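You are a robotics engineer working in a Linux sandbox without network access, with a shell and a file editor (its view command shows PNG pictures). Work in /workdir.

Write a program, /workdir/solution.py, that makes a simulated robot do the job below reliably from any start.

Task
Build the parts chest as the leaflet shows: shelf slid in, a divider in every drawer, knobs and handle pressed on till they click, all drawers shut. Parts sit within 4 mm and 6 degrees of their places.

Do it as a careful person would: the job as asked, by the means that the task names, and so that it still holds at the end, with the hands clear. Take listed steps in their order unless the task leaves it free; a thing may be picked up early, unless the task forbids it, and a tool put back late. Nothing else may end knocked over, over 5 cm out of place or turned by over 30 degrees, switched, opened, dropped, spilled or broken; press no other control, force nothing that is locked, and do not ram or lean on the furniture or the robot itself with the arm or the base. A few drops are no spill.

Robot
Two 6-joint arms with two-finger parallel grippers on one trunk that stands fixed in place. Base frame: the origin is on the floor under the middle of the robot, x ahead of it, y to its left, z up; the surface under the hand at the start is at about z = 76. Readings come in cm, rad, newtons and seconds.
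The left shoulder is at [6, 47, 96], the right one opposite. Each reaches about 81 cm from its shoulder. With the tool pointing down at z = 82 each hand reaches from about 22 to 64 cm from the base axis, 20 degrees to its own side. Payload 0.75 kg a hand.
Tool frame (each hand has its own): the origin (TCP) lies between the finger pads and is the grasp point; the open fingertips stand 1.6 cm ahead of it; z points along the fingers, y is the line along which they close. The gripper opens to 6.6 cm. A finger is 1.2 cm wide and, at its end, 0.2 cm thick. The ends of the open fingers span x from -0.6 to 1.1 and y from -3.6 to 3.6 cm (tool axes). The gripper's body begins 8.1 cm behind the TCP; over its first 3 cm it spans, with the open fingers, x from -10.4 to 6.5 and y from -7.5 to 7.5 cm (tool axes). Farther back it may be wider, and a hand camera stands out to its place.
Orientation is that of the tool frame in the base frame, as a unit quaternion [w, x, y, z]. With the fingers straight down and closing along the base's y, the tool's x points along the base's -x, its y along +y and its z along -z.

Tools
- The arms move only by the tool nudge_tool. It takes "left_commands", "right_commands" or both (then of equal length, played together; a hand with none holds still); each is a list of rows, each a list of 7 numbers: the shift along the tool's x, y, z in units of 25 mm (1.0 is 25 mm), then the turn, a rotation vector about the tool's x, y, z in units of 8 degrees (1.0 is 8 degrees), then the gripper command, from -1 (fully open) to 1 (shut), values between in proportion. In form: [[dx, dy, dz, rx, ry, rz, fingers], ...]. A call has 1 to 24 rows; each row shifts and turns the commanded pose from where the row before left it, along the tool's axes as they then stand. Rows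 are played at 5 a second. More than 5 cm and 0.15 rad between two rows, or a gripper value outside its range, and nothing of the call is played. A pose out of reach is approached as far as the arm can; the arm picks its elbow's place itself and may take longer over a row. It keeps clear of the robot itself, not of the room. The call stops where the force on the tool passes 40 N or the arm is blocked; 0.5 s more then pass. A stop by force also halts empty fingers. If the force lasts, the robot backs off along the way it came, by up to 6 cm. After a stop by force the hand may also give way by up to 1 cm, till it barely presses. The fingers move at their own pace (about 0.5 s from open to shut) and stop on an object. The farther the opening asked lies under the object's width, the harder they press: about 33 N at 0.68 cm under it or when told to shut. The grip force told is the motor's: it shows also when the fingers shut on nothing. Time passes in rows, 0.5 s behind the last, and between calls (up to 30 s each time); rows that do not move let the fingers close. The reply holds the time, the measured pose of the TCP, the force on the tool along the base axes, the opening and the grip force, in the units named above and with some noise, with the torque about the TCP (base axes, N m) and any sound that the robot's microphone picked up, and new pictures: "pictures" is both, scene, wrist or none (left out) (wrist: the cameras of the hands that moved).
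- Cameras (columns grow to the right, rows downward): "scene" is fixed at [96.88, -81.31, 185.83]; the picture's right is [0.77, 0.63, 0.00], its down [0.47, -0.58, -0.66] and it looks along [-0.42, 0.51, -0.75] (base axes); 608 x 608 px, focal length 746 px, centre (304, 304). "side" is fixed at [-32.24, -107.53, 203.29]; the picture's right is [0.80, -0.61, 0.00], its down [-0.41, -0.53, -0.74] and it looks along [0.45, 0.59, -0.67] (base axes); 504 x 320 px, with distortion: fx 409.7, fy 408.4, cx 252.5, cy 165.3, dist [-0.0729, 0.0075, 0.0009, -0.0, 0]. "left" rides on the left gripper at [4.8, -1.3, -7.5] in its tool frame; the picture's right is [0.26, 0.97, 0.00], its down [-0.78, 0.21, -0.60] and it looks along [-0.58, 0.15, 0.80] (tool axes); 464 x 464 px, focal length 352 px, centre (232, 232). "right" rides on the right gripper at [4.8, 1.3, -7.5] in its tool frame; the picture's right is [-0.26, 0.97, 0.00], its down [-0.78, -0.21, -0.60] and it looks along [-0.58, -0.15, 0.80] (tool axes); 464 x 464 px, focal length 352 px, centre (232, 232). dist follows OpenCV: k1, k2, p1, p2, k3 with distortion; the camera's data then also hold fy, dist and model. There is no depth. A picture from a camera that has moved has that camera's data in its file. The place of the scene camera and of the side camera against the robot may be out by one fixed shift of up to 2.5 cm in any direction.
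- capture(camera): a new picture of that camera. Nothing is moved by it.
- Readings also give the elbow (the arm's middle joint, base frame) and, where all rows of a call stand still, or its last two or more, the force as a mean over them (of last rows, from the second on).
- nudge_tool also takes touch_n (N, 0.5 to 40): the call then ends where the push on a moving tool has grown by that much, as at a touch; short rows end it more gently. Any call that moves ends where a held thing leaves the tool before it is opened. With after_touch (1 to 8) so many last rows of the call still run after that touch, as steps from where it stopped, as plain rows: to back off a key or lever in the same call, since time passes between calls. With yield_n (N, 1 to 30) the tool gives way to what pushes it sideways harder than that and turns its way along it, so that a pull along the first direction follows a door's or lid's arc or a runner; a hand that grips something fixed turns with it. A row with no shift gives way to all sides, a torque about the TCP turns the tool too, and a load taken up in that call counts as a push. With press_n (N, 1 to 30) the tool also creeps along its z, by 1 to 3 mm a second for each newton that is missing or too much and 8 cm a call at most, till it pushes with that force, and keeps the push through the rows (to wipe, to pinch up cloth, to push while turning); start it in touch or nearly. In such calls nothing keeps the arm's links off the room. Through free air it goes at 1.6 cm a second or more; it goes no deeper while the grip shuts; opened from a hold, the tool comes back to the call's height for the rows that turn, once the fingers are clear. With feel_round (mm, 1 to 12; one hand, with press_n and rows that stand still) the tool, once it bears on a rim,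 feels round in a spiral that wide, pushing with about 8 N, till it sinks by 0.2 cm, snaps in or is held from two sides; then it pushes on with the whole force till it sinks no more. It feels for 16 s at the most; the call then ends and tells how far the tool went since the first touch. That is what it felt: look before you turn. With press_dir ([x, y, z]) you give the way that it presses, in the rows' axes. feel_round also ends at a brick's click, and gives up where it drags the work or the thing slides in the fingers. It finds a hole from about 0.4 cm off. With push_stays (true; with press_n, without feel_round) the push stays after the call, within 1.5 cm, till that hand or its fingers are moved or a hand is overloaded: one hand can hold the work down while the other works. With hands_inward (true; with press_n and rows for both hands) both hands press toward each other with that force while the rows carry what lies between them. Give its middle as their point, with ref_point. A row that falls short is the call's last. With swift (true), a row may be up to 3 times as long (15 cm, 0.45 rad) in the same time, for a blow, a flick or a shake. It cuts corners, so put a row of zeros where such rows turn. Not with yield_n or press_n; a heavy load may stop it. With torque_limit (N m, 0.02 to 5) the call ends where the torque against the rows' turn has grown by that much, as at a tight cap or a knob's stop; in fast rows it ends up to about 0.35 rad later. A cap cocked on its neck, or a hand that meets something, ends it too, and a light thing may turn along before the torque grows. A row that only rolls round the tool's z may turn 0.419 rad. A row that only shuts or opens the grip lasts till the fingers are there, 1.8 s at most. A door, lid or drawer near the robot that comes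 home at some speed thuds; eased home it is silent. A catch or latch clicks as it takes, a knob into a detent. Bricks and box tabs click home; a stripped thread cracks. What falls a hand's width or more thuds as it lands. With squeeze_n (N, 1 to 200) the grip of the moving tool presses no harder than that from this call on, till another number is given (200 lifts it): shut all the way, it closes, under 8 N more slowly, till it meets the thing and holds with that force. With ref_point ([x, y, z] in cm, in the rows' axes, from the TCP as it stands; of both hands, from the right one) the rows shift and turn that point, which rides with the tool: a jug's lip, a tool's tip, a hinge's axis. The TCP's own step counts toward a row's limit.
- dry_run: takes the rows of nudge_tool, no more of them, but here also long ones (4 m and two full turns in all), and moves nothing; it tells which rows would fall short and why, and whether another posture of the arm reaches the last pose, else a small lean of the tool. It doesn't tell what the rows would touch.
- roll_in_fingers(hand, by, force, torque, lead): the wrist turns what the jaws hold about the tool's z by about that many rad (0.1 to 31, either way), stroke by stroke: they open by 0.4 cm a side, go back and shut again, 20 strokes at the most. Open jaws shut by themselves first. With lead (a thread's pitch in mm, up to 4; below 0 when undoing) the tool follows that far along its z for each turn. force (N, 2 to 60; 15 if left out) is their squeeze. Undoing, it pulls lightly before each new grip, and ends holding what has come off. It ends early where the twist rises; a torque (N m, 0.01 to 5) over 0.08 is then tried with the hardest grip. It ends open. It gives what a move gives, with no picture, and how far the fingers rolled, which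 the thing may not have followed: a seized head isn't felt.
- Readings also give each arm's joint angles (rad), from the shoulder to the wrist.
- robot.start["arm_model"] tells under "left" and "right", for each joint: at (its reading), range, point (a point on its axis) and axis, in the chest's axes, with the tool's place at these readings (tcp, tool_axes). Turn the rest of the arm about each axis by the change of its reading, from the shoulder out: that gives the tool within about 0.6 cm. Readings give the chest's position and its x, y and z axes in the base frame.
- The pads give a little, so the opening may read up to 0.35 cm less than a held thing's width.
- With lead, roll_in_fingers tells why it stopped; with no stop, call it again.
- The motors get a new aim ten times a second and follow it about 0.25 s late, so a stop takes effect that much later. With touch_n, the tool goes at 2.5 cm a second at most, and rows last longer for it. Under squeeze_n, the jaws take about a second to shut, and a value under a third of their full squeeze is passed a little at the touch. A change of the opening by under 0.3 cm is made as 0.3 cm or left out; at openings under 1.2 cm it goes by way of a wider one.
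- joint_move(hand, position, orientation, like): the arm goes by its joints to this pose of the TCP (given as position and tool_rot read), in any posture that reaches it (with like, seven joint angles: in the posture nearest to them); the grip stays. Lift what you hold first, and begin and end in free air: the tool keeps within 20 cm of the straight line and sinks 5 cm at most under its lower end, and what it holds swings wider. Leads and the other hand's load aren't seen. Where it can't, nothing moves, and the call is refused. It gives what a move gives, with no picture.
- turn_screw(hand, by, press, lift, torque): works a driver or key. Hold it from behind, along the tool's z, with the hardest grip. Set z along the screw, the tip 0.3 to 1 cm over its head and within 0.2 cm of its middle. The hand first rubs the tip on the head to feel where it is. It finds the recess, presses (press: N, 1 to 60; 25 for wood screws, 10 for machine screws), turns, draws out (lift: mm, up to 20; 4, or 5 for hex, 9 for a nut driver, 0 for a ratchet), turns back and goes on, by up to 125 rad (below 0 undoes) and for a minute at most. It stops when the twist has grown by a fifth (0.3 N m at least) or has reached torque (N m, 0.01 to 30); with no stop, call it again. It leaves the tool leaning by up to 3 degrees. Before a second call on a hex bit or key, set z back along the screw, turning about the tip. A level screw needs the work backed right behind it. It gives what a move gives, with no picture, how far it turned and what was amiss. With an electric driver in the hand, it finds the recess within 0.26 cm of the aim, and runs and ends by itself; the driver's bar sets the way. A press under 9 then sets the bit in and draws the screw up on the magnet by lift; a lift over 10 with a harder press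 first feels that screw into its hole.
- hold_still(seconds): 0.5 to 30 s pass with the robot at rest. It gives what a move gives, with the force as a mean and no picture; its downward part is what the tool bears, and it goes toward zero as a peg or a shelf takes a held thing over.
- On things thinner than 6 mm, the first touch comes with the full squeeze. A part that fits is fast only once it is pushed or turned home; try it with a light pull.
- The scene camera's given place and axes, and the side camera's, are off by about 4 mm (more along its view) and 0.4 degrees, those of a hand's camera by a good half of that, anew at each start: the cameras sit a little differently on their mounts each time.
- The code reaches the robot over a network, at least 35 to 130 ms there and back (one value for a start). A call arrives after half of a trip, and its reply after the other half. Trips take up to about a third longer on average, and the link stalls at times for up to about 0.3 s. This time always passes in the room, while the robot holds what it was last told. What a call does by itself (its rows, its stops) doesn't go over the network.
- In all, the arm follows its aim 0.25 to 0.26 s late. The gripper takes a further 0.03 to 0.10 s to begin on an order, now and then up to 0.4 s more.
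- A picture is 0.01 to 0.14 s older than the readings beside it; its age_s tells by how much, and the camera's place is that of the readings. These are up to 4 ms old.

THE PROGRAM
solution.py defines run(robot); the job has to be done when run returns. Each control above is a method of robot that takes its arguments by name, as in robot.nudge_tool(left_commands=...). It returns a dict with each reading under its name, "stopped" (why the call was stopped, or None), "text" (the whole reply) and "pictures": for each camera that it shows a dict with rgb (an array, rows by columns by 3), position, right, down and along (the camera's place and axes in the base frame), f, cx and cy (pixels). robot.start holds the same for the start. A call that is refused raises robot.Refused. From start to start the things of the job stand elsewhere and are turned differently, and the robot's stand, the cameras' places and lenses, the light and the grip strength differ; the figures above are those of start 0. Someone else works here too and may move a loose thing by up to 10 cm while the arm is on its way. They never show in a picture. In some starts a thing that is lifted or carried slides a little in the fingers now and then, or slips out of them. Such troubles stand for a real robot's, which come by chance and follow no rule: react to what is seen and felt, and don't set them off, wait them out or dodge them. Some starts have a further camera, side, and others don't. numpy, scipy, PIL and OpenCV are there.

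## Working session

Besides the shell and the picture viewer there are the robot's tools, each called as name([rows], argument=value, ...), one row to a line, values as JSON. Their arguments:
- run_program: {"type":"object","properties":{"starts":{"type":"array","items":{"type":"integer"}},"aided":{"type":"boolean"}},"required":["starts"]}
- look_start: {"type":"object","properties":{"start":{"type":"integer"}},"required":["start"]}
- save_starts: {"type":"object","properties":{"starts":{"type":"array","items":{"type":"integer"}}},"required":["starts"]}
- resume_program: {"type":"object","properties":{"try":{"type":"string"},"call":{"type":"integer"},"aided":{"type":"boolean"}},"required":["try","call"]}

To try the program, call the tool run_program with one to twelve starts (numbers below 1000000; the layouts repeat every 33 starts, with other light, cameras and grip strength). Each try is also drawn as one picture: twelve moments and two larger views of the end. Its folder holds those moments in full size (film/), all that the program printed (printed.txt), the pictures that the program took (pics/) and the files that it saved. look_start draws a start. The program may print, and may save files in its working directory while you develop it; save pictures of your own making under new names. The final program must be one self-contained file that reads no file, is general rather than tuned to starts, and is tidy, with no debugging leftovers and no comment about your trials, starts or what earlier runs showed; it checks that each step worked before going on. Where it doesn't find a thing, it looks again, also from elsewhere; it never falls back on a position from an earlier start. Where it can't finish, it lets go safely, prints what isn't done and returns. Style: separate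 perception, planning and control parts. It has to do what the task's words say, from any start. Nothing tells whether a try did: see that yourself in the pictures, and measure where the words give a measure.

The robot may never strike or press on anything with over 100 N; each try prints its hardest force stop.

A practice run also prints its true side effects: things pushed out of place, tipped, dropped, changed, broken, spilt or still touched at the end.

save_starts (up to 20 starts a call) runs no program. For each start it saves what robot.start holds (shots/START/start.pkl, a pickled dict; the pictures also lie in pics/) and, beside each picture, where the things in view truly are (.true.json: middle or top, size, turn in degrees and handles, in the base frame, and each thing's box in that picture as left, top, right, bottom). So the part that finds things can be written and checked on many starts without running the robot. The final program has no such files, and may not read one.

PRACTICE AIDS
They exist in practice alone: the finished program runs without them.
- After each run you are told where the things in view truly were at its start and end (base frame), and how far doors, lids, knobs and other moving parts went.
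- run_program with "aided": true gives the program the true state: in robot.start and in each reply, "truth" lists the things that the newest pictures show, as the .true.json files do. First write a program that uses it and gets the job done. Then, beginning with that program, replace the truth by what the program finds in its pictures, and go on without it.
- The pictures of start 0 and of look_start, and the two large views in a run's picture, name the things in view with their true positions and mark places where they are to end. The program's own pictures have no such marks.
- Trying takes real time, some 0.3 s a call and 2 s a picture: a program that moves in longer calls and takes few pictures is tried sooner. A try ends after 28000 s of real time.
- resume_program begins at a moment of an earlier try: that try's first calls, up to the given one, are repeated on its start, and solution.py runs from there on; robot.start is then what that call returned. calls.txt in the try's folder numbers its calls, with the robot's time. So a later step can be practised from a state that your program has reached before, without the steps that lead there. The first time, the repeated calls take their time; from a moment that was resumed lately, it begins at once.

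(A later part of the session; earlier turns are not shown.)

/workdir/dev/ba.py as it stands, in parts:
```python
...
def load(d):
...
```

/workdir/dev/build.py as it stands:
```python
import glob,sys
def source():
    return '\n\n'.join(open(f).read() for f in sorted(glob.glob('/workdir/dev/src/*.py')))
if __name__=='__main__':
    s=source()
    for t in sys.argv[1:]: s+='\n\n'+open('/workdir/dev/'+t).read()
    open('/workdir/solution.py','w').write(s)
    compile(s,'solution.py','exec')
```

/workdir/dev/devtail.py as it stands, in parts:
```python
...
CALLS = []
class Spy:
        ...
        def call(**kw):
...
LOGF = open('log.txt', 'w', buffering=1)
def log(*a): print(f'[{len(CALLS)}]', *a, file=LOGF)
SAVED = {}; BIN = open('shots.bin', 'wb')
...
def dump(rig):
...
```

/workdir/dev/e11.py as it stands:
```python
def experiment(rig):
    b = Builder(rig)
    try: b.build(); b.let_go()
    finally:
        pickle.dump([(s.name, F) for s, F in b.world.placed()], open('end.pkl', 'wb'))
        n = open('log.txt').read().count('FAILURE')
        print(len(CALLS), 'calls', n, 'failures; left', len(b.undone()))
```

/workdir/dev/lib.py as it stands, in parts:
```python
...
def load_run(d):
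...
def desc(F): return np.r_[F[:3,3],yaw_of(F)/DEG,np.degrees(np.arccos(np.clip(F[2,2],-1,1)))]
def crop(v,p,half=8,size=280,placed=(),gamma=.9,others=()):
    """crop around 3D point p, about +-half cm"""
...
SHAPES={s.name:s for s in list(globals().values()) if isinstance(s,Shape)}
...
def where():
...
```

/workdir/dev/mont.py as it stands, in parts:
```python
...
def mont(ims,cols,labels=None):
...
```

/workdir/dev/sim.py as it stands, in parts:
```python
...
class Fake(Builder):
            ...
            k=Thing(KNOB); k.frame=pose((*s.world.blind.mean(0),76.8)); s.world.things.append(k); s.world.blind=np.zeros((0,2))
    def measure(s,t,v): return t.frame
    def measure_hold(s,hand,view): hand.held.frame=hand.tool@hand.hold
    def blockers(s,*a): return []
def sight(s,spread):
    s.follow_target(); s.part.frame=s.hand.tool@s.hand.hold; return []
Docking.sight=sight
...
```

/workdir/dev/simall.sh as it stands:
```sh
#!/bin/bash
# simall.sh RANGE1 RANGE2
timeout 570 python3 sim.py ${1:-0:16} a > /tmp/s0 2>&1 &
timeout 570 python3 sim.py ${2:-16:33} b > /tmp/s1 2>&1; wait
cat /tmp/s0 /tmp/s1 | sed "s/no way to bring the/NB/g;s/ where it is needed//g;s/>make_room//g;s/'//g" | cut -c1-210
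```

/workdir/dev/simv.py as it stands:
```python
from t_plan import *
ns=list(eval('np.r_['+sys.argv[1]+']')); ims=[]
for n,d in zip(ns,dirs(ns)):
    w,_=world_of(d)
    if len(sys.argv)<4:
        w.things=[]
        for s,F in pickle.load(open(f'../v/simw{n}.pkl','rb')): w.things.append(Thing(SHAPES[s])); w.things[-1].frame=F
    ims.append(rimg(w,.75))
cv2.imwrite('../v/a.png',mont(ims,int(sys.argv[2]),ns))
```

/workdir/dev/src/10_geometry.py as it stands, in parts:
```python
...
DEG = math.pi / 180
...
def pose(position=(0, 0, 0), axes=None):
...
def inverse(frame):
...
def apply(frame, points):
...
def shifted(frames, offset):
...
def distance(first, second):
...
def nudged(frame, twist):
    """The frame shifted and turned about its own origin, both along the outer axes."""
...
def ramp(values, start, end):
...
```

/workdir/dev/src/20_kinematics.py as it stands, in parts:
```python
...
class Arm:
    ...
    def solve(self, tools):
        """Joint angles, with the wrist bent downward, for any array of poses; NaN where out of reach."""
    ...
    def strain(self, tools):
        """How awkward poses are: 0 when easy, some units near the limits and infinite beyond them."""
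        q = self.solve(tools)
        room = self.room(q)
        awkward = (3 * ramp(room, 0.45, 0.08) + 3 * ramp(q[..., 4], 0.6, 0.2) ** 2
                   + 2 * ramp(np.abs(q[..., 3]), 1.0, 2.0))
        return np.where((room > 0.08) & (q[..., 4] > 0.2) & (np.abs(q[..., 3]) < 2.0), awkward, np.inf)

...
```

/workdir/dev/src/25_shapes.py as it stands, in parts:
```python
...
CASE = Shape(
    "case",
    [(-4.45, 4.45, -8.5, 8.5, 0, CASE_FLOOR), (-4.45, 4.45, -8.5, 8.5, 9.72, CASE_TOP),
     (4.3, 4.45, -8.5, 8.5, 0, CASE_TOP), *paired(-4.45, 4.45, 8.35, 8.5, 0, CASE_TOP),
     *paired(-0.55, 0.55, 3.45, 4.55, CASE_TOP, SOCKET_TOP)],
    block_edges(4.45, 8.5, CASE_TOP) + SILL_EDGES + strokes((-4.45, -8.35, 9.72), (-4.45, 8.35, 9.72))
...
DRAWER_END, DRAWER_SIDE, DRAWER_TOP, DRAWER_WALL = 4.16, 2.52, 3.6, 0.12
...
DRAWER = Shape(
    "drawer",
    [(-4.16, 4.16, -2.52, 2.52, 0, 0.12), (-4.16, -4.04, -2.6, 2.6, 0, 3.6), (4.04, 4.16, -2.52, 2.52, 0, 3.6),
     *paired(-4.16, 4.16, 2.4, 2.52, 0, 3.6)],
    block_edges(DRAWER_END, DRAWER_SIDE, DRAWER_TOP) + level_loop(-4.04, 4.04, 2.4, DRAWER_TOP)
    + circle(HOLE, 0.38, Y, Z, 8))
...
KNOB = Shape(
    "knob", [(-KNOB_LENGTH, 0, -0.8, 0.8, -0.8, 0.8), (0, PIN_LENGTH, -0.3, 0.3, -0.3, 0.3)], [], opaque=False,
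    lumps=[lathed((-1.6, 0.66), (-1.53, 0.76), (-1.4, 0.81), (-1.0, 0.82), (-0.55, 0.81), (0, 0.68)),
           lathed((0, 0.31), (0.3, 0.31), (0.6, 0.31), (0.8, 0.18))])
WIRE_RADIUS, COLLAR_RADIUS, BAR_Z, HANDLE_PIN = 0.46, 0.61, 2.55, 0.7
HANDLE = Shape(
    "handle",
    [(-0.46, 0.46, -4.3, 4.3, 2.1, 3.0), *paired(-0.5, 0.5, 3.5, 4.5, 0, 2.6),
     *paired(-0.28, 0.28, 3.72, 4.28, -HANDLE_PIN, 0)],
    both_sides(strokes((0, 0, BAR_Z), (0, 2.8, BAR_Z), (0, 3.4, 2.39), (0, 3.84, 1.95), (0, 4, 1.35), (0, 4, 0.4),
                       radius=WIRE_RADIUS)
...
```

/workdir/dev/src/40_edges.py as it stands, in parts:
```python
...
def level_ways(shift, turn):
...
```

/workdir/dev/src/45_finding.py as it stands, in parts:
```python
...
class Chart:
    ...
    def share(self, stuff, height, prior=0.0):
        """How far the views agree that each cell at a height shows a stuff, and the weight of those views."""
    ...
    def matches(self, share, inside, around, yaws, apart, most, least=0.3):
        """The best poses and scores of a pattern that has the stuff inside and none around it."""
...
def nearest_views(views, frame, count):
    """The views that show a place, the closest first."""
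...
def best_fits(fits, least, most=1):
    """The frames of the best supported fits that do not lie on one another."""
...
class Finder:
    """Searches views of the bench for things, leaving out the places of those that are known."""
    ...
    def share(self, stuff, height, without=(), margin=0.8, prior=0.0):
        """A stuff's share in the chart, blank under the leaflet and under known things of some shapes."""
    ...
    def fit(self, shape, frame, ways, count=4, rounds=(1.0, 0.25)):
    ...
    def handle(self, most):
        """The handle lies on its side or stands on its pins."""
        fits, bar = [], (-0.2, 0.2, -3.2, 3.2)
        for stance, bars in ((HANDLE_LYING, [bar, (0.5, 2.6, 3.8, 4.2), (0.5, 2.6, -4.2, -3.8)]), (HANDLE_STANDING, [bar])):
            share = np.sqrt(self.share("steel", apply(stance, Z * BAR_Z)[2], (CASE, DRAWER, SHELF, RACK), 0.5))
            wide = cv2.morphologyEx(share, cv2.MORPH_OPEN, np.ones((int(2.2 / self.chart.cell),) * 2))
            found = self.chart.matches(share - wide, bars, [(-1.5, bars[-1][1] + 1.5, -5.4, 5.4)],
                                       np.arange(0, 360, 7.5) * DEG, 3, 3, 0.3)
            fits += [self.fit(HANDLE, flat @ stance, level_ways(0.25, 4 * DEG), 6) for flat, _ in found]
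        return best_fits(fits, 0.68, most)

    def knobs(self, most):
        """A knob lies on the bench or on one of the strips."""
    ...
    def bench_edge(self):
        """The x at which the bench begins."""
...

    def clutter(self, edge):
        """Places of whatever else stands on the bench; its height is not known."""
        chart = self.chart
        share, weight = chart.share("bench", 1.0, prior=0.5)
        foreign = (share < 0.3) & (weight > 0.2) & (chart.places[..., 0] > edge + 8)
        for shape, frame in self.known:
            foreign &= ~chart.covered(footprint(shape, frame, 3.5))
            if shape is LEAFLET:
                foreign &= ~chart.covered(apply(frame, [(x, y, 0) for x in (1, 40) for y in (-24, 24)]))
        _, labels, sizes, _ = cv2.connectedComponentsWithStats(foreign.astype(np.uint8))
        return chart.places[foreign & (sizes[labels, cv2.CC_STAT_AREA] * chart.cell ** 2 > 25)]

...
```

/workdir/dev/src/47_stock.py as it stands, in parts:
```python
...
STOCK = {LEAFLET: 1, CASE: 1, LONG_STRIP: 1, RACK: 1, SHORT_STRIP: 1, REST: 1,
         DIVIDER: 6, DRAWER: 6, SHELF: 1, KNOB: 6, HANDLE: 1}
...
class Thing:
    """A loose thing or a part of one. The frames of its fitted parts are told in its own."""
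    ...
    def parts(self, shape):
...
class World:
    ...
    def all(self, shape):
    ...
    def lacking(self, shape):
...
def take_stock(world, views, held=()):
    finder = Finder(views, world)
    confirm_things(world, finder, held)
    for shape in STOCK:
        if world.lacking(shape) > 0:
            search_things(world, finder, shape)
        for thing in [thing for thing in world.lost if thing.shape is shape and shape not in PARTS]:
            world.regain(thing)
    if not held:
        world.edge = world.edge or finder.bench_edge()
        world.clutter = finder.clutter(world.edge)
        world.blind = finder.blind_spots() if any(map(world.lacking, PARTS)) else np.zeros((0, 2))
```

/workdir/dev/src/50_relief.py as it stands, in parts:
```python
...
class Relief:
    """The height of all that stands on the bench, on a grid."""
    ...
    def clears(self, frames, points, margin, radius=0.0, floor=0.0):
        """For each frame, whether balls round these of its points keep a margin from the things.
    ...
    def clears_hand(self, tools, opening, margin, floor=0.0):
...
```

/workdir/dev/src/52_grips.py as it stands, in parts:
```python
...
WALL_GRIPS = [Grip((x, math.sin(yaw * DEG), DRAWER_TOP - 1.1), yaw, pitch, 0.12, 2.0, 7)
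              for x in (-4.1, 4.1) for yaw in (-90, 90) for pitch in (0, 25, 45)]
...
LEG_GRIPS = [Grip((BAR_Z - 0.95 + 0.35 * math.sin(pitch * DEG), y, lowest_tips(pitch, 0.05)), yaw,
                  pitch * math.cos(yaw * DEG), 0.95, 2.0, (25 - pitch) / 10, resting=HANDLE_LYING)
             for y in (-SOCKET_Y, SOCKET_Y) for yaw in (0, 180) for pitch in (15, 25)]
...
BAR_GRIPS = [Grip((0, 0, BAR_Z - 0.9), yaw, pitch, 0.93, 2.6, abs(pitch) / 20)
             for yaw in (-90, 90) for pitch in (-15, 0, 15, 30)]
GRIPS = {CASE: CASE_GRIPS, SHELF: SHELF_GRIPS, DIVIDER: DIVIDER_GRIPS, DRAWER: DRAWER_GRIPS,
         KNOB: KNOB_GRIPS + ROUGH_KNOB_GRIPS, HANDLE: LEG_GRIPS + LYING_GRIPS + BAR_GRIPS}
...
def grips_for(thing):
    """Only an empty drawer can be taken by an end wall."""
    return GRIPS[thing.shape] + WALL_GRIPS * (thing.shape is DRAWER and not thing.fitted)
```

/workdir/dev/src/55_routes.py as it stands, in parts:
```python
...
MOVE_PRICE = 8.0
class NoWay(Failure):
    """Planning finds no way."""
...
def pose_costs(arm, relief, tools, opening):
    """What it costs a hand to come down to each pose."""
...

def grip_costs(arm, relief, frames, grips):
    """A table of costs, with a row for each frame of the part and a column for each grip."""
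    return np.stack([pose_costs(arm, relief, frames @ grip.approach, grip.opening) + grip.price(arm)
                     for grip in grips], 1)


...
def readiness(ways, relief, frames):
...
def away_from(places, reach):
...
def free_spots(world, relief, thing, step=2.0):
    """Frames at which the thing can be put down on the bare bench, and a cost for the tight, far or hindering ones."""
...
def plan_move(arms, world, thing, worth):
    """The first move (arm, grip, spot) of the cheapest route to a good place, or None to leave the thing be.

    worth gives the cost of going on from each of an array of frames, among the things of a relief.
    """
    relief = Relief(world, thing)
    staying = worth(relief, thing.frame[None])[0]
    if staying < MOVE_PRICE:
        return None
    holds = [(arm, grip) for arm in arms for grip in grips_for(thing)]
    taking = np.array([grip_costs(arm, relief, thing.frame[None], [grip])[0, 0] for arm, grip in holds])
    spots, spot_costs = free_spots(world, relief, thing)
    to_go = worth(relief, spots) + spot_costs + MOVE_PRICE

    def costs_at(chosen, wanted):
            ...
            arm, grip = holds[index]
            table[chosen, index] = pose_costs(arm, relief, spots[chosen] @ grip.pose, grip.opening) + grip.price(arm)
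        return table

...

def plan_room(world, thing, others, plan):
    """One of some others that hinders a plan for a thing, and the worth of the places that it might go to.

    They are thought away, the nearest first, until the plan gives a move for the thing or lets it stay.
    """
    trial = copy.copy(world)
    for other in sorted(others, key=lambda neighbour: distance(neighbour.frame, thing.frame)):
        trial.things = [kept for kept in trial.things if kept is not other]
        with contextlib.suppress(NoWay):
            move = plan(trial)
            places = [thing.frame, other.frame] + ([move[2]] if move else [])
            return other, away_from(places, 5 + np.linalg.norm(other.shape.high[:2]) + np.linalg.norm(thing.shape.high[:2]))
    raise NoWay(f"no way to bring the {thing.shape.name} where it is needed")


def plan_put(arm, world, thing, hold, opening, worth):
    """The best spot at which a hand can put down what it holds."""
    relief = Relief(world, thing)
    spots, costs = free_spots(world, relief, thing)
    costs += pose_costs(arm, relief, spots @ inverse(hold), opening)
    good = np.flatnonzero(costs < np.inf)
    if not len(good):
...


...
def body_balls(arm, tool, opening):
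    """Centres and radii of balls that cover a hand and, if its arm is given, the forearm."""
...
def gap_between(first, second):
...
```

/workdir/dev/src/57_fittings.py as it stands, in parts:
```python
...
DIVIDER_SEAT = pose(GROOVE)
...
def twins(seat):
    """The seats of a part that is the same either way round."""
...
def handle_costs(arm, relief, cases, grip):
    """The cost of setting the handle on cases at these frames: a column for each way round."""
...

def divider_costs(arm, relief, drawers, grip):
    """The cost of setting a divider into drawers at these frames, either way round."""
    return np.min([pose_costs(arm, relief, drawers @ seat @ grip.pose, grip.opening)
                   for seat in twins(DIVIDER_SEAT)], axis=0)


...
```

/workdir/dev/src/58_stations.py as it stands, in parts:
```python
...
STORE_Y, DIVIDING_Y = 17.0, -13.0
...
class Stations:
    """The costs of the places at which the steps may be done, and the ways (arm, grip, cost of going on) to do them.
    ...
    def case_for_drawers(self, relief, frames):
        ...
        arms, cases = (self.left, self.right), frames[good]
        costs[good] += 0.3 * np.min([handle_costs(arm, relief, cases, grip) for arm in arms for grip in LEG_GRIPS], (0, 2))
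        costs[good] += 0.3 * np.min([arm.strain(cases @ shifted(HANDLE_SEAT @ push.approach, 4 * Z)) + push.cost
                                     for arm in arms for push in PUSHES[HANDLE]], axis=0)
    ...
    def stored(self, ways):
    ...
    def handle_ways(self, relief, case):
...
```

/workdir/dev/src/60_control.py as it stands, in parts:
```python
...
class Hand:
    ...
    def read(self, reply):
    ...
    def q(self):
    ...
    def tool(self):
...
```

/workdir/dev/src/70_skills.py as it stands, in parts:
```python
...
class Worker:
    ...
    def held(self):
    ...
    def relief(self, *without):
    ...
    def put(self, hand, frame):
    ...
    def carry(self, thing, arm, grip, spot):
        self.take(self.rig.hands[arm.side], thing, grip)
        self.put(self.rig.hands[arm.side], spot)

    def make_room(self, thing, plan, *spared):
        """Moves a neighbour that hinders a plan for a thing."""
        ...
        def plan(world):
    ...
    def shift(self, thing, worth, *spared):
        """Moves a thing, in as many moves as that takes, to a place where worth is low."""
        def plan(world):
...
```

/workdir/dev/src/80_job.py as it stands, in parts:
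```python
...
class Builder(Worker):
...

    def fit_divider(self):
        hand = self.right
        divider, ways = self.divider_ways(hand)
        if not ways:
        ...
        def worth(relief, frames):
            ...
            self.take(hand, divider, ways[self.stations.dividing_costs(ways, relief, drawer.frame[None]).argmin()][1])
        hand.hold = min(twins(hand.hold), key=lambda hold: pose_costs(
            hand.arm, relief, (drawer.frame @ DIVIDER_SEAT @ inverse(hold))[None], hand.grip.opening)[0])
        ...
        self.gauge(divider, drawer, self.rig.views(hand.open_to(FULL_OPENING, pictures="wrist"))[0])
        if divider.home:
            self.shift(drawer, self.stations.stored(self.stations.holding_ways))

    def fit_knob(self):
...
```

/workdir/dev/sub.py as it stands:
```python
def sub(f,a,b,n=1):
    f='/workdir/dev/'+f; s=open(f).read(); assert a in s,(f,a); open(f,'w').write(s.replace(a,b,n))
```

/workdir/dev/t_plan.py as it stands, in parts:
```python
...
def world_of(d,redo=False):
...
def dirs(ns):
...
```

```bash
cd /workdir/dev; python3 - <<'E'
from sub import sub
sub('devtail.py',"def log(*a): print(f'[{len(CALLS)}]', *a, file=LOGF)","""T0 = time.time()
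def log(*a):
    if a[0] in ('=====', 'FAILURE'): a += (f'cpu{time.process_time():.0f} w{time.time() - T0:.0f}',)
    print(f'[{len(CALLS)}]', *a, file=LOGF)
_pp = plan_path
def plan_path(arm, relief, other, start, goal, opening, load=None, level_load=False):
    try: return _pp(arm, relief, other, start, goal, opening, load, level_load)
    except NoWay:
        def info(T):
            c = [m for m in (1.4, .6, 0, -.5) if relief.clears_hand(T[None], opening, max(m, 0), m)[0] and (load is None or relief.clears(T[None], load, max(m, 0), floor=min(m, .8))[0])]
            return f'p{T[:3,3].round(0)} z{T[:3,2].round(1)} q{arm.solve(T).round(1)} clear{c[:1]} gap{gap_between(body_balls(arm,T,opening),other):.0f}'
        log('NOPATH', arm.side, load is not None, info(start)); log('NOPATH', info(goal))
        raise""")
sub('src/20_kinematics.py','''        awkward = (3 * ramp(room, 0.45, 0.08) + 3 * ramp(q[..., 4], 0.6, 0.2) ** 2
                   + 2 * ramp(np.abs(q[..., 3]), 1.0, 2.0))''','''        awkward = (3 * ramp(room, 0.45, 0.08) + 6 * ramp(q[..., 2], 0.7, 0.44) + 3 * ramp(q[..., 4], 0.6, 0.2) ** 2
                   + 2 * ramp(np.abs(q[..., 3]), 1.0, 2.0))''')
sub('src/57_fittings.py','''    return np.min([pose_costs(arm, relief, drawers @ seat @ grip.pose, grip.opening)
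                   for seat in twins(DIVIDER_SEAT)], axis=0)''','''    return np.min([divider_cost(arm, relief, drawers @ seat @ grip.pose, grip.opening)
                   for seat in twins(DIVIDER_SEAT)], axis=0)''')
sub('src/57_fittings.py','''def divider_costs(''','''def divider_cost(arm, relief, tools, opening):
    return np.maximum(pose_costs(arm, relief, tools, opening), arm.strain(shifted(tools, Z * (DRAWER_TOP + 1.5))))


def divider_costs(''')
sub('src/80_job.py','key=lambda hold: pose_costs(','key=lambda hold: divider_cost(')
# storing
sub('src/80_job.py','''        if divider.home:
            self.shift(drawer, self.stations.stored(self.stations.holding_ways))
''','')
sub('src/80_job.py','''    def fit_divider(self):
        hand = self.right
''','''    def store_drawers(self):
        """Clears the middle of the bench of the drawers that wait for their knobs."""
        for drawer in self.world.all(DRAWER):
            if drawer.fitted and not drawer.parts(KNOB) and drawer.frame[1, 3] < STORE_Y - 2:
                self.shift(drawer, self.stations.stored(self.stations.holding_ways))

    def fit_divider(self):
        hand = self.right
        self.store_drawers()
''')
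# removal: single first
s=open('src/55_routes.py').read()
a=s.index('def plan_room('); b=s.index('def plan_put(')
s=s[:a]+'''def plan_room(world, thing, others, plan):
    """One of some others that hinders a plan for a thing, and the worth of the places that it might go to.

    They are thought away, first singly and then more and more, until the plan works.
    """
    others = sorted(others, key=lambda other: distance(other.frame, thing.frame) + 20 * (other.shape is CASE))
    trial = copy.copy(world)
    for gone in [[other] for other in others] + [others[:count] for count in range(2, len(others) + 1)]:
        trial.things = [kept for kept in world.things if kept not in gone]
        with contextlib.suppress(NoWay):
            move, other = plan(trial), gone[-1]
            places = [thing.frame, other.frame] + ([move[2]] if move else [])
            return other, away_from(places, 5 + np.linalg.norm(other.shape.high[:2]) + np.linalg.norm(thing.shape.high[:2]))
    raise NoWay(f"no way to bring the {thing.shape.name} where it is needed")


'''+s[b:]
s=s.replace('''    staying = worth(relief, thing.frame[None])[0]
''','''    unlucky = MOVE_PRICE * max(0, thing.setbacks - 2)
    staying = worth(relief, thing.frame[None])[0] + unlucky
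''').replace('''    to_go = worth(relief, spots) + spot_costs + MOVE_PRICE
''','''    near = np.linalg.norm(spots[:, :2, 3] - thing.frame[:2, 3], axis=1) < 4
    to_go = worth(relief, spots) + spot_costs + MOVE_PRICE + unlucky * near
''')
open('src/55_routes.py','w').write(s)
sub('src/70_skills.py','''        self.put(self.rig.hands[arm.side], spot)
''','''        self.put(self.rig.hands[arm.side], spot)
        thing.setbacks = min(thing.setbacks, 1)
''')
sub('sim.py','''    def measure(s,t,v): return t.frame
    def measure_hold(s,hand,view): hand.held.frame=hand.tool@hand.hold
''','''    def measure(s,t,v):
        t.frame=nudged(t.frame,RNG.normal(size=6)*(.12,.12,0,0,0,.008)); return t.frame
    def measure_hold(s,hand,view):
        hand.hold=shifted(hand.hold,RNG.normal(size=3)*(.15,0,.1)); hand.held.frame=hand.tool@hand.hold
''')
sub('sim.py','LOG=[]','LOG=[]; RNG=np.random.default_rng(int(os.environ.get("SEED",0)))')
E
sed -i "s/FAILURE\\\\|MAKE/FAILURE\\\\|NOPATH\\\\|MAKE/g" lg.sh; sed -i 's/timeout 570/timeout 1500/' simall.sh; ./simall.sh
```

```text
0 cas2 she1 dra26 div6 kno7 han2 29s 645 ok room0 
1 she1 dra25 div6 kno9 cas1 han1 22s 627 ok room0 
2 she1 dra24 div6 kno10 cas3 han2 27s 665 ok room1 
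3 cas3 she1 dra24 div6 kno9 han1 27s 640 ok room0 
4 cas2 she1 dra24 div6 kno9 han2 25s 635 ok room0 
5 she1 dra24 div6 kno10 cas1 han1 22s 632 ok room0 
6 cas2 she1 div6 dra23 kno9 han1 23s 624 ok room0 
7 she1 dra24 div6 kno10 cas1 han2 22s 639 ok room0 
8 cas2 she1 dra24 div6 kno11 han1 23s 646 ok room0 
9 she1 div6 dra23 cas2 kno11 han1 21s 636 ok room1 
10 cas2 she1 dra24 div6 kno10 han1 22s 637 ok room0 
11 she1 dra25 div6 kno10 cas1 han1 23s 643 ok room0 
12 she1 han2 dra25 div6 kno9 cas1 25s 638 ok room1 
13 cas2 she1 dra25 div6 kno10 han1 24s 665 ok room0 {the knob has slid too far back between the fingers fit_knob: 1}
14 she1 dra35 div6 kno7 han2 cas1 30s 731 ok room1 
15 she1 dra24 div6 kno10 cas1 han2 25s 643 ok room0 
16 cas2 she2 kno9 dra24 div6 han2 36s 649 ok room1 
17 cas2 she1 dra25 div6 kno8 han1 24s 636 ok room0 {no knob is found fit_knob>loose: 1}
18 cas2 she1 dra25 div6 kno10 han1 25s 654 ok room0 
19 cas3 she1 dra28 div6 kno8 han1 31s 675 ok room1 
20 cas1 she1 dra3 div2 19s 126 left 18 room0 {NB drawer fit_divider>store_drawers>shift>plan_room: 7}
21 cas4 she1 dra31 div6 kno11 han1 32s 748 ok room2 {no way to take the drawer fit_knob>best_way: 1}
22 cas3 she1 dra26 div6 kno8 han2 25s 669 ok room2 
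23 cas2 she1 dra24 div6 kno8 han2 23s 626 ok room0 
24 cas2 she1 div6 dra23 kno8 25s 607 left 2 room1 {NB handle fit_handle>fetch>shift>plan_room: 7}
25 cas2 she1 kno9 dra24 div6 han1 23s 640 ok room1 
26 she1 div6 dra23 kno10 cas1 han2 21s 627 ok room0 
27 she1 dra24 div6 kno9 cas1 28s 617 left 2 room0 {NB handle fit_handle>fetch>shift>plan_room: 7}
28 she1 han2 dra24 div6 kno8 cas1 24s 619 ok room1 
29 cas3 she1 dra24 div6 kno11 han1 27s 662 ok room1 
30 cas4 she1 dra24 div6 kno9 han2 28s 665 ok room1 
31 cas2 she1 kno10 dra25 div6 han1 31s 655 ok room2 
32 cas2 she1 dra25 div6 kno7 han1 24s 637 ok room0 {the knob has slid too far back between the fingers fit_knob: 1}
```

```bash
cd /workdir/dev; python3 simv.py 20,24,27,21 2; grep "TAKE\|PUT\|MAKE" ../v/sim20.txt | tail -8;  grep "TAKE case\|PUT case\|handle" ../v/sim24.txt ../v/sim27.txt | grep -v "===\|FAIL"| cut -c1-150
```

```text
TAKE drawer left [-2.6  0.   2.4] 0 42 0.0 [40.96 10.47 76.   -1.87  0.  ]
PUT drawer [ 55.55  -8.    76.   -60.     0.  ]
TAKE divider right [0.  0.  2.1] -90 15 0.0 [ 49.57 -52.62  76.8   79.89   0.  ]
TAKE drawer left [-2.6  0.   2.4] 0 42 0.0 [ 55.54  -7.87  76.   -59.31   0.  ]
PUT drawer [41.55 34.   76.   90.    0.  ]
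TAKE drawer left [-2.6  0.   2.4] 0 42 0.0 [46.12 23.72 76.    3.89  0.  ]
PUT drawer [ 55.55  -8.    76.   -60.     0.  ]
TAKE divider right [0.  0.  2.1] -90 15 0.0 [ 50.1  -49.49  76.8   79.84   0.  ]
../v/sim24.txt:TAKE case right [0.  4.  9.9] 270 0 0.0 [  52.81  -14.18   76.   -177.73    0.  ]
../v/sim24.txt:PUT case [ 51.9 -18.   76.    0.    0. ]
../v/sim24.txt:TAKE case right [ 0.   -4.   10.07] 90 20 0.0 [ 52.2  -18.09  76.    -0.36   0.  ]
../v/sim24.txt:PUT case [ 51.9  -2.   76.  -60.    0. ]
../v/sim27.txt:TAKE case right [ 0.   -4.   10.19] 90 35 0.0 [52.93 -6.4  76.   -4.58  0.  ]
../v/sim27.txt:PUT case [ 53.9   2.   76.  -15.    0. ]
```

View /workdir/v/a.png

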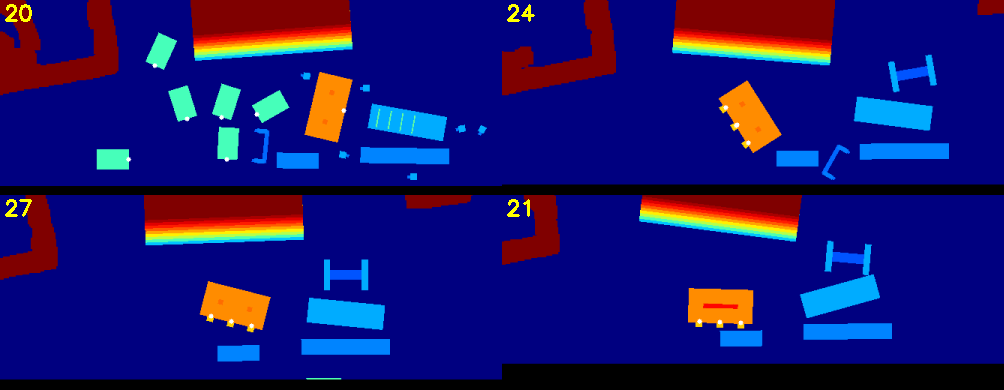

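```bash
cd /workdir/dev; python3 - <<'E'
from sub import sub
sub('src/52_grips.py','''    """Only an empty drawer can be taken by an end wall."""
    return GRIPS[thing.shape] + WALL_GRIPS * (thing.shape is DRAWER and not thing.fitted)''','''    """A drawer can also be taken by an end wall that has no knob."""
    walls = [grip for grip in WALL_GRIPS if thing.shape is DRAWER and (grip.tips[0] > 0 or not thing.parts(KNOB))]
    return GRIPS[thing.shape] + walls''')
sub('src/55_routes.py','''def grip_costs(''','''def putting_costs(arm, relief, tools, opening):
    """A thing is not put down where a hand could only just take it again."""
    costs = pose_costs(arm, relief, tools, opening)
    return np.where(costs < 7, costs, np.inf)


def grip_costs(''')
sub('src/55_routes.py','table[chosen, index] = pose_costs(','table[chosen, index] = putting_costs(')
sub('src/55_routes.py','''    costs += pose_costs(arm, relief, spots @ inverse(hold), opening)
''','''    putting = pose_costs(arm, relief, spots @ inverse(hold), opening)
    costs += putting + 3 * MOVE_PRICE * (putting > 7)
''')
E
cat > t_dbg.py <<'E'
from t_plan import *
for n in (24,27):
    w,arms=world_of(dirs([n])[0]); w.things=[]
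    for s,F in pickle.load(open(f'../v/simw{n}.pkl','rb')): w.things.append(Thing(SHAPES[s])); w.things[-1].frame=F
    S=Stations(w,arms['left'],arms['right']); h=w.all(HANDLE)[0]; c=w.all(CASE)[0]; R=Relief(w,h)
    print(n,desc(h.frame),desc(c.frame),w.edge)
    ways=S.handle_ways(R,c); print([(a.side,g.tips[1].round(),g.yaw,round(g.pitch),round(k,1)) for a,g,k in ways])
    for a in arms.values(): print(a.side,grip_costs(a,R,h.frame[None],grips_for(h))[0].round())
    sp,k=free_spots(w,R,h); print(len(sp),np.sum(readiness(ways,R,sp)<np.inf))
E
python3 t_dbg.py
```

```text
24 [ 40.02 -26.17  76.62  60.74  93.5 ] [ 52.75  -2.3   76.   -57.63   0.  ] 34.9
[('right', np.float64(0.0), -90, 30, np.float64(0.2)), ('right', np.float64(0.0), 90, 30, np.float64(0.2))]
left [inf inf inf inf inf inf inf inf inf inf inf inf inf inf inf inf inf inf inf inf inf inf inf inf inf inf inf inf inf inf inf inf inf inf inf inf inf inf inf inf inf inf inf inf inf inf]
right [ 4. inf  2. inf  3.  2.  1.  2.  2.  3.  3.  2.  3.  4.  1.  1.  3.  0.  2.  3.  1.  2.  4.  1.  2.  4.  4. inf inf  2.  5. inf  3.  5.  6.  2.  3.  7. inf inf inf inf inf inf inf inf]
4792 0
27 [ 34.54 -22.41  76.7    0.57   0.  ] [ 54.37   1.19  76.   -14.3    0.  ] 34.9
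[('left', np.float64(-4.0), 0, 25, np.float64(3.0)), ('left', np.float64(-4.0), 180, -25, np.float64(2.9)), ('left', np.float64(4.0), 0, 15, np.float64(4.6)), ('left', np.float64(4.0), 0, 25, np.float64(3.5)), ('left', np.float64(4.0), 180, -15, np.float64(4.4)), ('left', np.float64(4.0), 180, -25, np.float64(3.4)), ('right', np.float64(4.0), 0, 15, np.float64(5.0)), ('right', np.float64(4.0), 0, 25, np.float64(4.2)), ('right', np.float64(4.0), 180, -15, np.float64(4.9)), ('right', np.float64(4.0), 180, -25, np.float64(4.1))]
left [inf inf inf inf inf inf inf inf inf inf inf inf inf inf inf inf inf inf inf inf inf inf inf inf inf inf inf inf inf inf inf inf inf inf inf inf inf inf inf inf inf inf inf inf inf inf]
right [inf inf inf inf inf inf inf inf inf inf inf inf inf inf inf inf inf inf inf inf inf inf inf inf inf inf inf inf inf inf inf inf inf inf inf inf inf inf  1.  0.  1.  2.  1.  0.  1.  2.]
6606 0
```

```bash
cd /workdir/dev; python3 - <<'E'
from t_plan import *
ims=[];lab=[]
for d in dirs(range(33)):
    w,_=world_of(d); h=w.all(HANDLE)[0]; n=int(d.split('start')[-1])
    if h.frame[2,2]>.5 or h.frame[0,3]<38:
        D,arms,V=load_run(d); c=h.frame@pose(HANDLE.middle)
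        print(n,desc(h.frame))
        for v in nearest_views(V['tour'][:24],c,2): ims.append(crop(v,c[:3,3],8,220,[(HANDLE,h.frame)])); lab.append(n)
cv2.imwrite('../v/a.png',mont(ims,6,lab))
E
grep "found handle" ../runs/020_start27/log.txt
```

```text
1 [ 34.77  28.53  76.7  179.32   0.  ]
7 [33.19 23.48 76.7  -0.57  0.  ]
9 [34.36 22.51 76.7  -0.13  0.  ]
12 [35.79  7.64 76.62 -8.57 93.5 ]
13 [ 34.14  29.56  76.7  179.79   0.  ]
15 [ 48.62 -13.07  76.7    6.88   0.  ]
17 [ 36.53 -30.15  76.62 -22.2   93.5 ]
19 [ 34.63  30.31  76.7  178.68   0.  ]
25 [ 34.92 -18.63  76.62 -27.36  93.5 ]
27 [ 34.54 -22.41  76.7    0.57   0.  ]
[20] found handle [ 34.51 -22.52  76.7    0.67   0.  ] None
```

View /workdir/v/a.png

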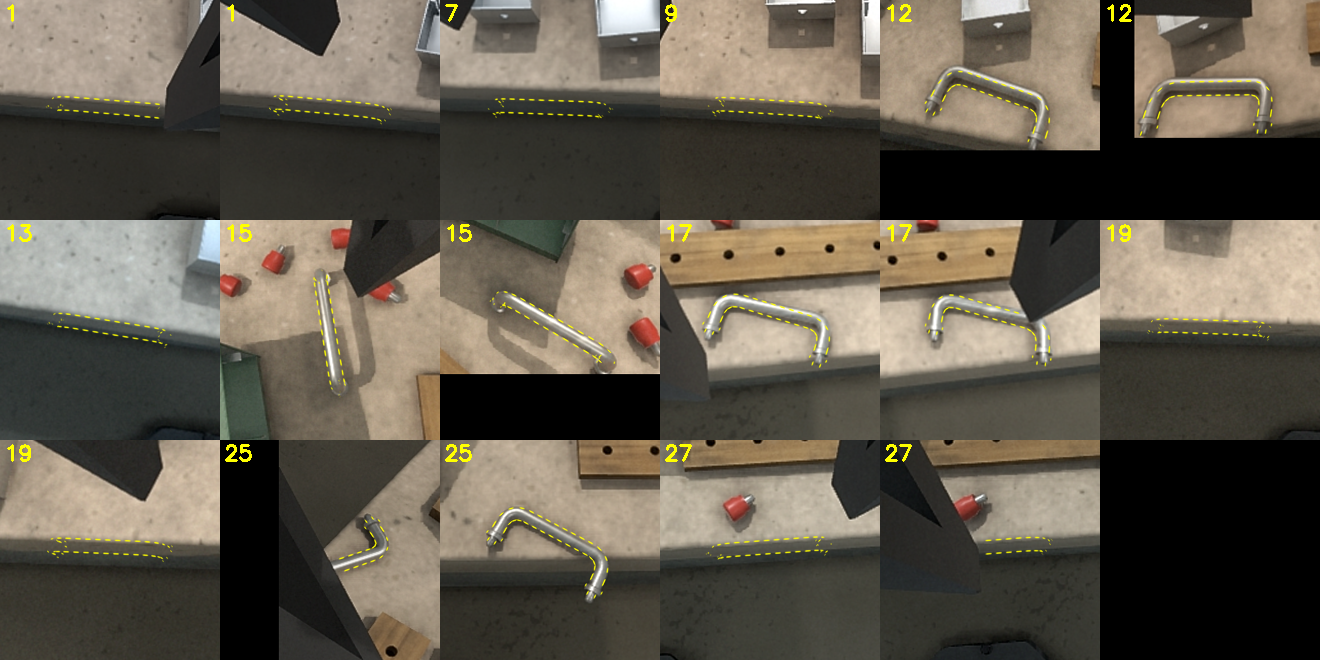

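```bash
cd /workdir/dev; python3 - <<'E'
from sub import sub
sub('src/47_stock.py','''    finder = Finder(views, world)
''','''    finder = Finder(views, world)
    world.edge = world.edge or finder.bench_edge()
''')
sub('src/47_stock.py','''        world.edge = world.edge or finder.bench_edge()
        world.clutter = finder.clutter(world.edge)
''','''        world.clutter = finder.clutter()
''')
sub('src/45_finding.py','def clutter(self, edge):','def clutter(self):')
sub('src/45_finding.py','> edge + 8)','> self.world.edge + 8)')
sub('src/45_finding.py','''            fits += [self.fit(HANDLE, flat @ stance, level_ways(0.25, 4 * DEG), 6) for flat, _ in found]
        return best_fits(fits, 0.68, most)''','''            fits += [self.fit(HANDLE, flat @ stance, level_ways(0.25, 4 * DEG), 6) for flat, _ in found]
        log("handles", [(desc(f), round(s, 2), c) for f, s, c in fits if s > 0.6])
        return best_fits([fit for fit in fits if apply(fit[0], Z * BAR_Z)[0] > self.world.edge + 1], 0.68, most)''')
sub('src/45_finding.py','''            found = self.chart.matches(share - wide, bars''','''            share[self.chart.places[..., 0] < self.world.edge] = 0
            found = self.chart.matches(np.maximum(share - wide, 0), bars''')
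sub('src/58_stations.py','''        costs[good] += 0.3 * np.min([handle_costs(arm, relief, cases, grip) for arm in arms for grip in LEG_GRIPS], (0, 2))
''','''        grips = BAR_GRIPS if any(handle.frame[2, 2] > 0.5 for handle in self.world.all(HANDLE)) else LEG_GRIPS
        costs[good] += 0.7 * np.min([handle_costs(arm, relief, cases, grip) for arm in arms for grip in grips], (0, 2))
''')
E
cat > t_redo.py <<'E'
from t_plan import *
ims=[];lab=[]
def lg(*a):
    if a[0]=='handles': H.append([(int(f[4]),s,c) for f,s,c in a[1]])
lib.log=lg
for d in dirs(eval('np.r_['+sys.argv[1]+']')):
    H=[]; w,_=world_of(d,True); n=int(d.split('start')[-1]); D,arms,V=load_run(d)
    print(n,[(s.name,w.lacking(s)) for s in STOCK if w.lacking(s)] or '',H[0] if len(H[0])!=1 else H[0][0][1],end=' | ',flush=True)
    for h in w.all(HANDLE):
        c=h.frame@pose(HANDLE.middle)
        for v in nearest_views(V['tour'][:24],c,1): ims.append(crop(v,c[:3,3],7,130,[(HANDLE,h.frame)])); lab.append(n)
pickle.dump((ims,lab),open(f'/tmp/r{sys.argv[2]}.pkl','wb'))
E
python3 t_redo.py 0:16 0 > /tmp/a & python3 t_redo.py 16:33 1 >/tmp/b; wait; cat /tmp/a /tmp/b; python3 -c "
from lib import *
a,b=[pickle.load(open(f'/tmp/r{k}.pkl','rb')) for k in (0,1)]; cv2.imwrite('../v/a.png',mont(a[0]+b[0],9,a[1]+b[1]))"
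```

```text
0  0.89 | 1 [('rest', 1)] 0.82 | 2  [(93, 0.87, 184), (93, 0.76, 76)] | 3 [('rest', 1)] 0.81 | 4  0.93 | 5  0.82 | 6  0.82 | 7  [(93, 0.83, 80), (0, 0.72, 70)] | 8  0.83 | 9 [('rest', 1)] 0.87 | 10  0.86 | 11 [('rest', 1)] [(93, 0.85, 185), (93, 0.66, 48)] | 12  0.84 | 13  0.88 | 14  0.9 | 15  [(93, 0.73, 76), (0, 0.86, 202)] | 16  0.91 | 17 [('knob', 1)] 0.77 | 18  0.81 | 19  0.74 | 20 [('rest', 1)] 0.83 | 21  0.91 | 22  [(93, 0.93, 234), (0, 0.7, 61)] | 23  [(93, 0.83, 191), (93, 0.7, 57), (0, 0.6, 152)] | 24  [(93, 0.85, 103), (93, 0.66, 61)] | 25 [('rest', 1)] 0.84 | 26 [('rest', 1)] 0.8 | 27  [(93, 0.79, 172), (0, 0.65, 219)] | 28 [('rest', 1)] 0.81 | 29  0.95 | 30  0.78 | 31 [('rest', 1)] 0.88 | 32  [(93, 0.65, 80), (93, 0.83, 215)] | 
```

View /workdir/v/a.png

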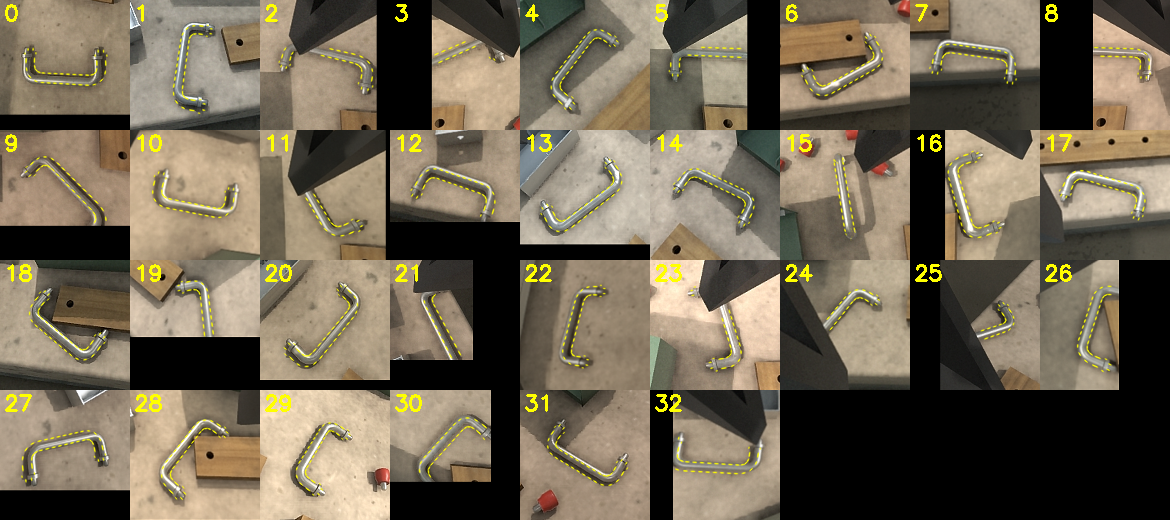

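```bash
cd /workdir/dev; ./simall.sh | awk '{ if ($0 ~ /left [0-9]|\{|Error/ || $0 ~ /dra(29|3)/) print; else n++ } END {print n, "clean"}'; python3 build.py devtail.py e11.py
```

```text
14 she1 dra32 div6 kno7 han3 cas1 28s 713 ok room1 
17 cas2 she1 dra25 div6 kno8 han1 22s 637 ok room0 {no knob is found fit_knob>loose: 1}
21 cas3 she1 dra29 div6 kno11 han1 31s 720 ok room2 {no way to take the drawer fit_knob>best_way: 1}
24 cas3 she1 div6 dra24 kno9 han1 25s 651 ok room1 {the knob has slid too far back between the fingers fit_knob: 1}
27 she1 dra36 div6 han2 kno8 cas1 37s 737 ok room4 
28 clean
```

```bash
cd /workdir/dev; ls ../runs | tail -3; python3 build.py devtail.py e11.py; tail -8 ../solution.py
```

```text
019_start32
020_start27
020_start4

def experiment(rig):
    b = Builder(rig)
    try: b.build(); b.let_go()
    finally:
        pickle.dump([(s.name, F) for s, F in b.world.placed()], open('end.pkl', 'wb'))
        n = open('log.txt').read().count('FAILURE')
        print(len(CALLS), 'calls', n, 'failures; left', len(b.undone()))
```

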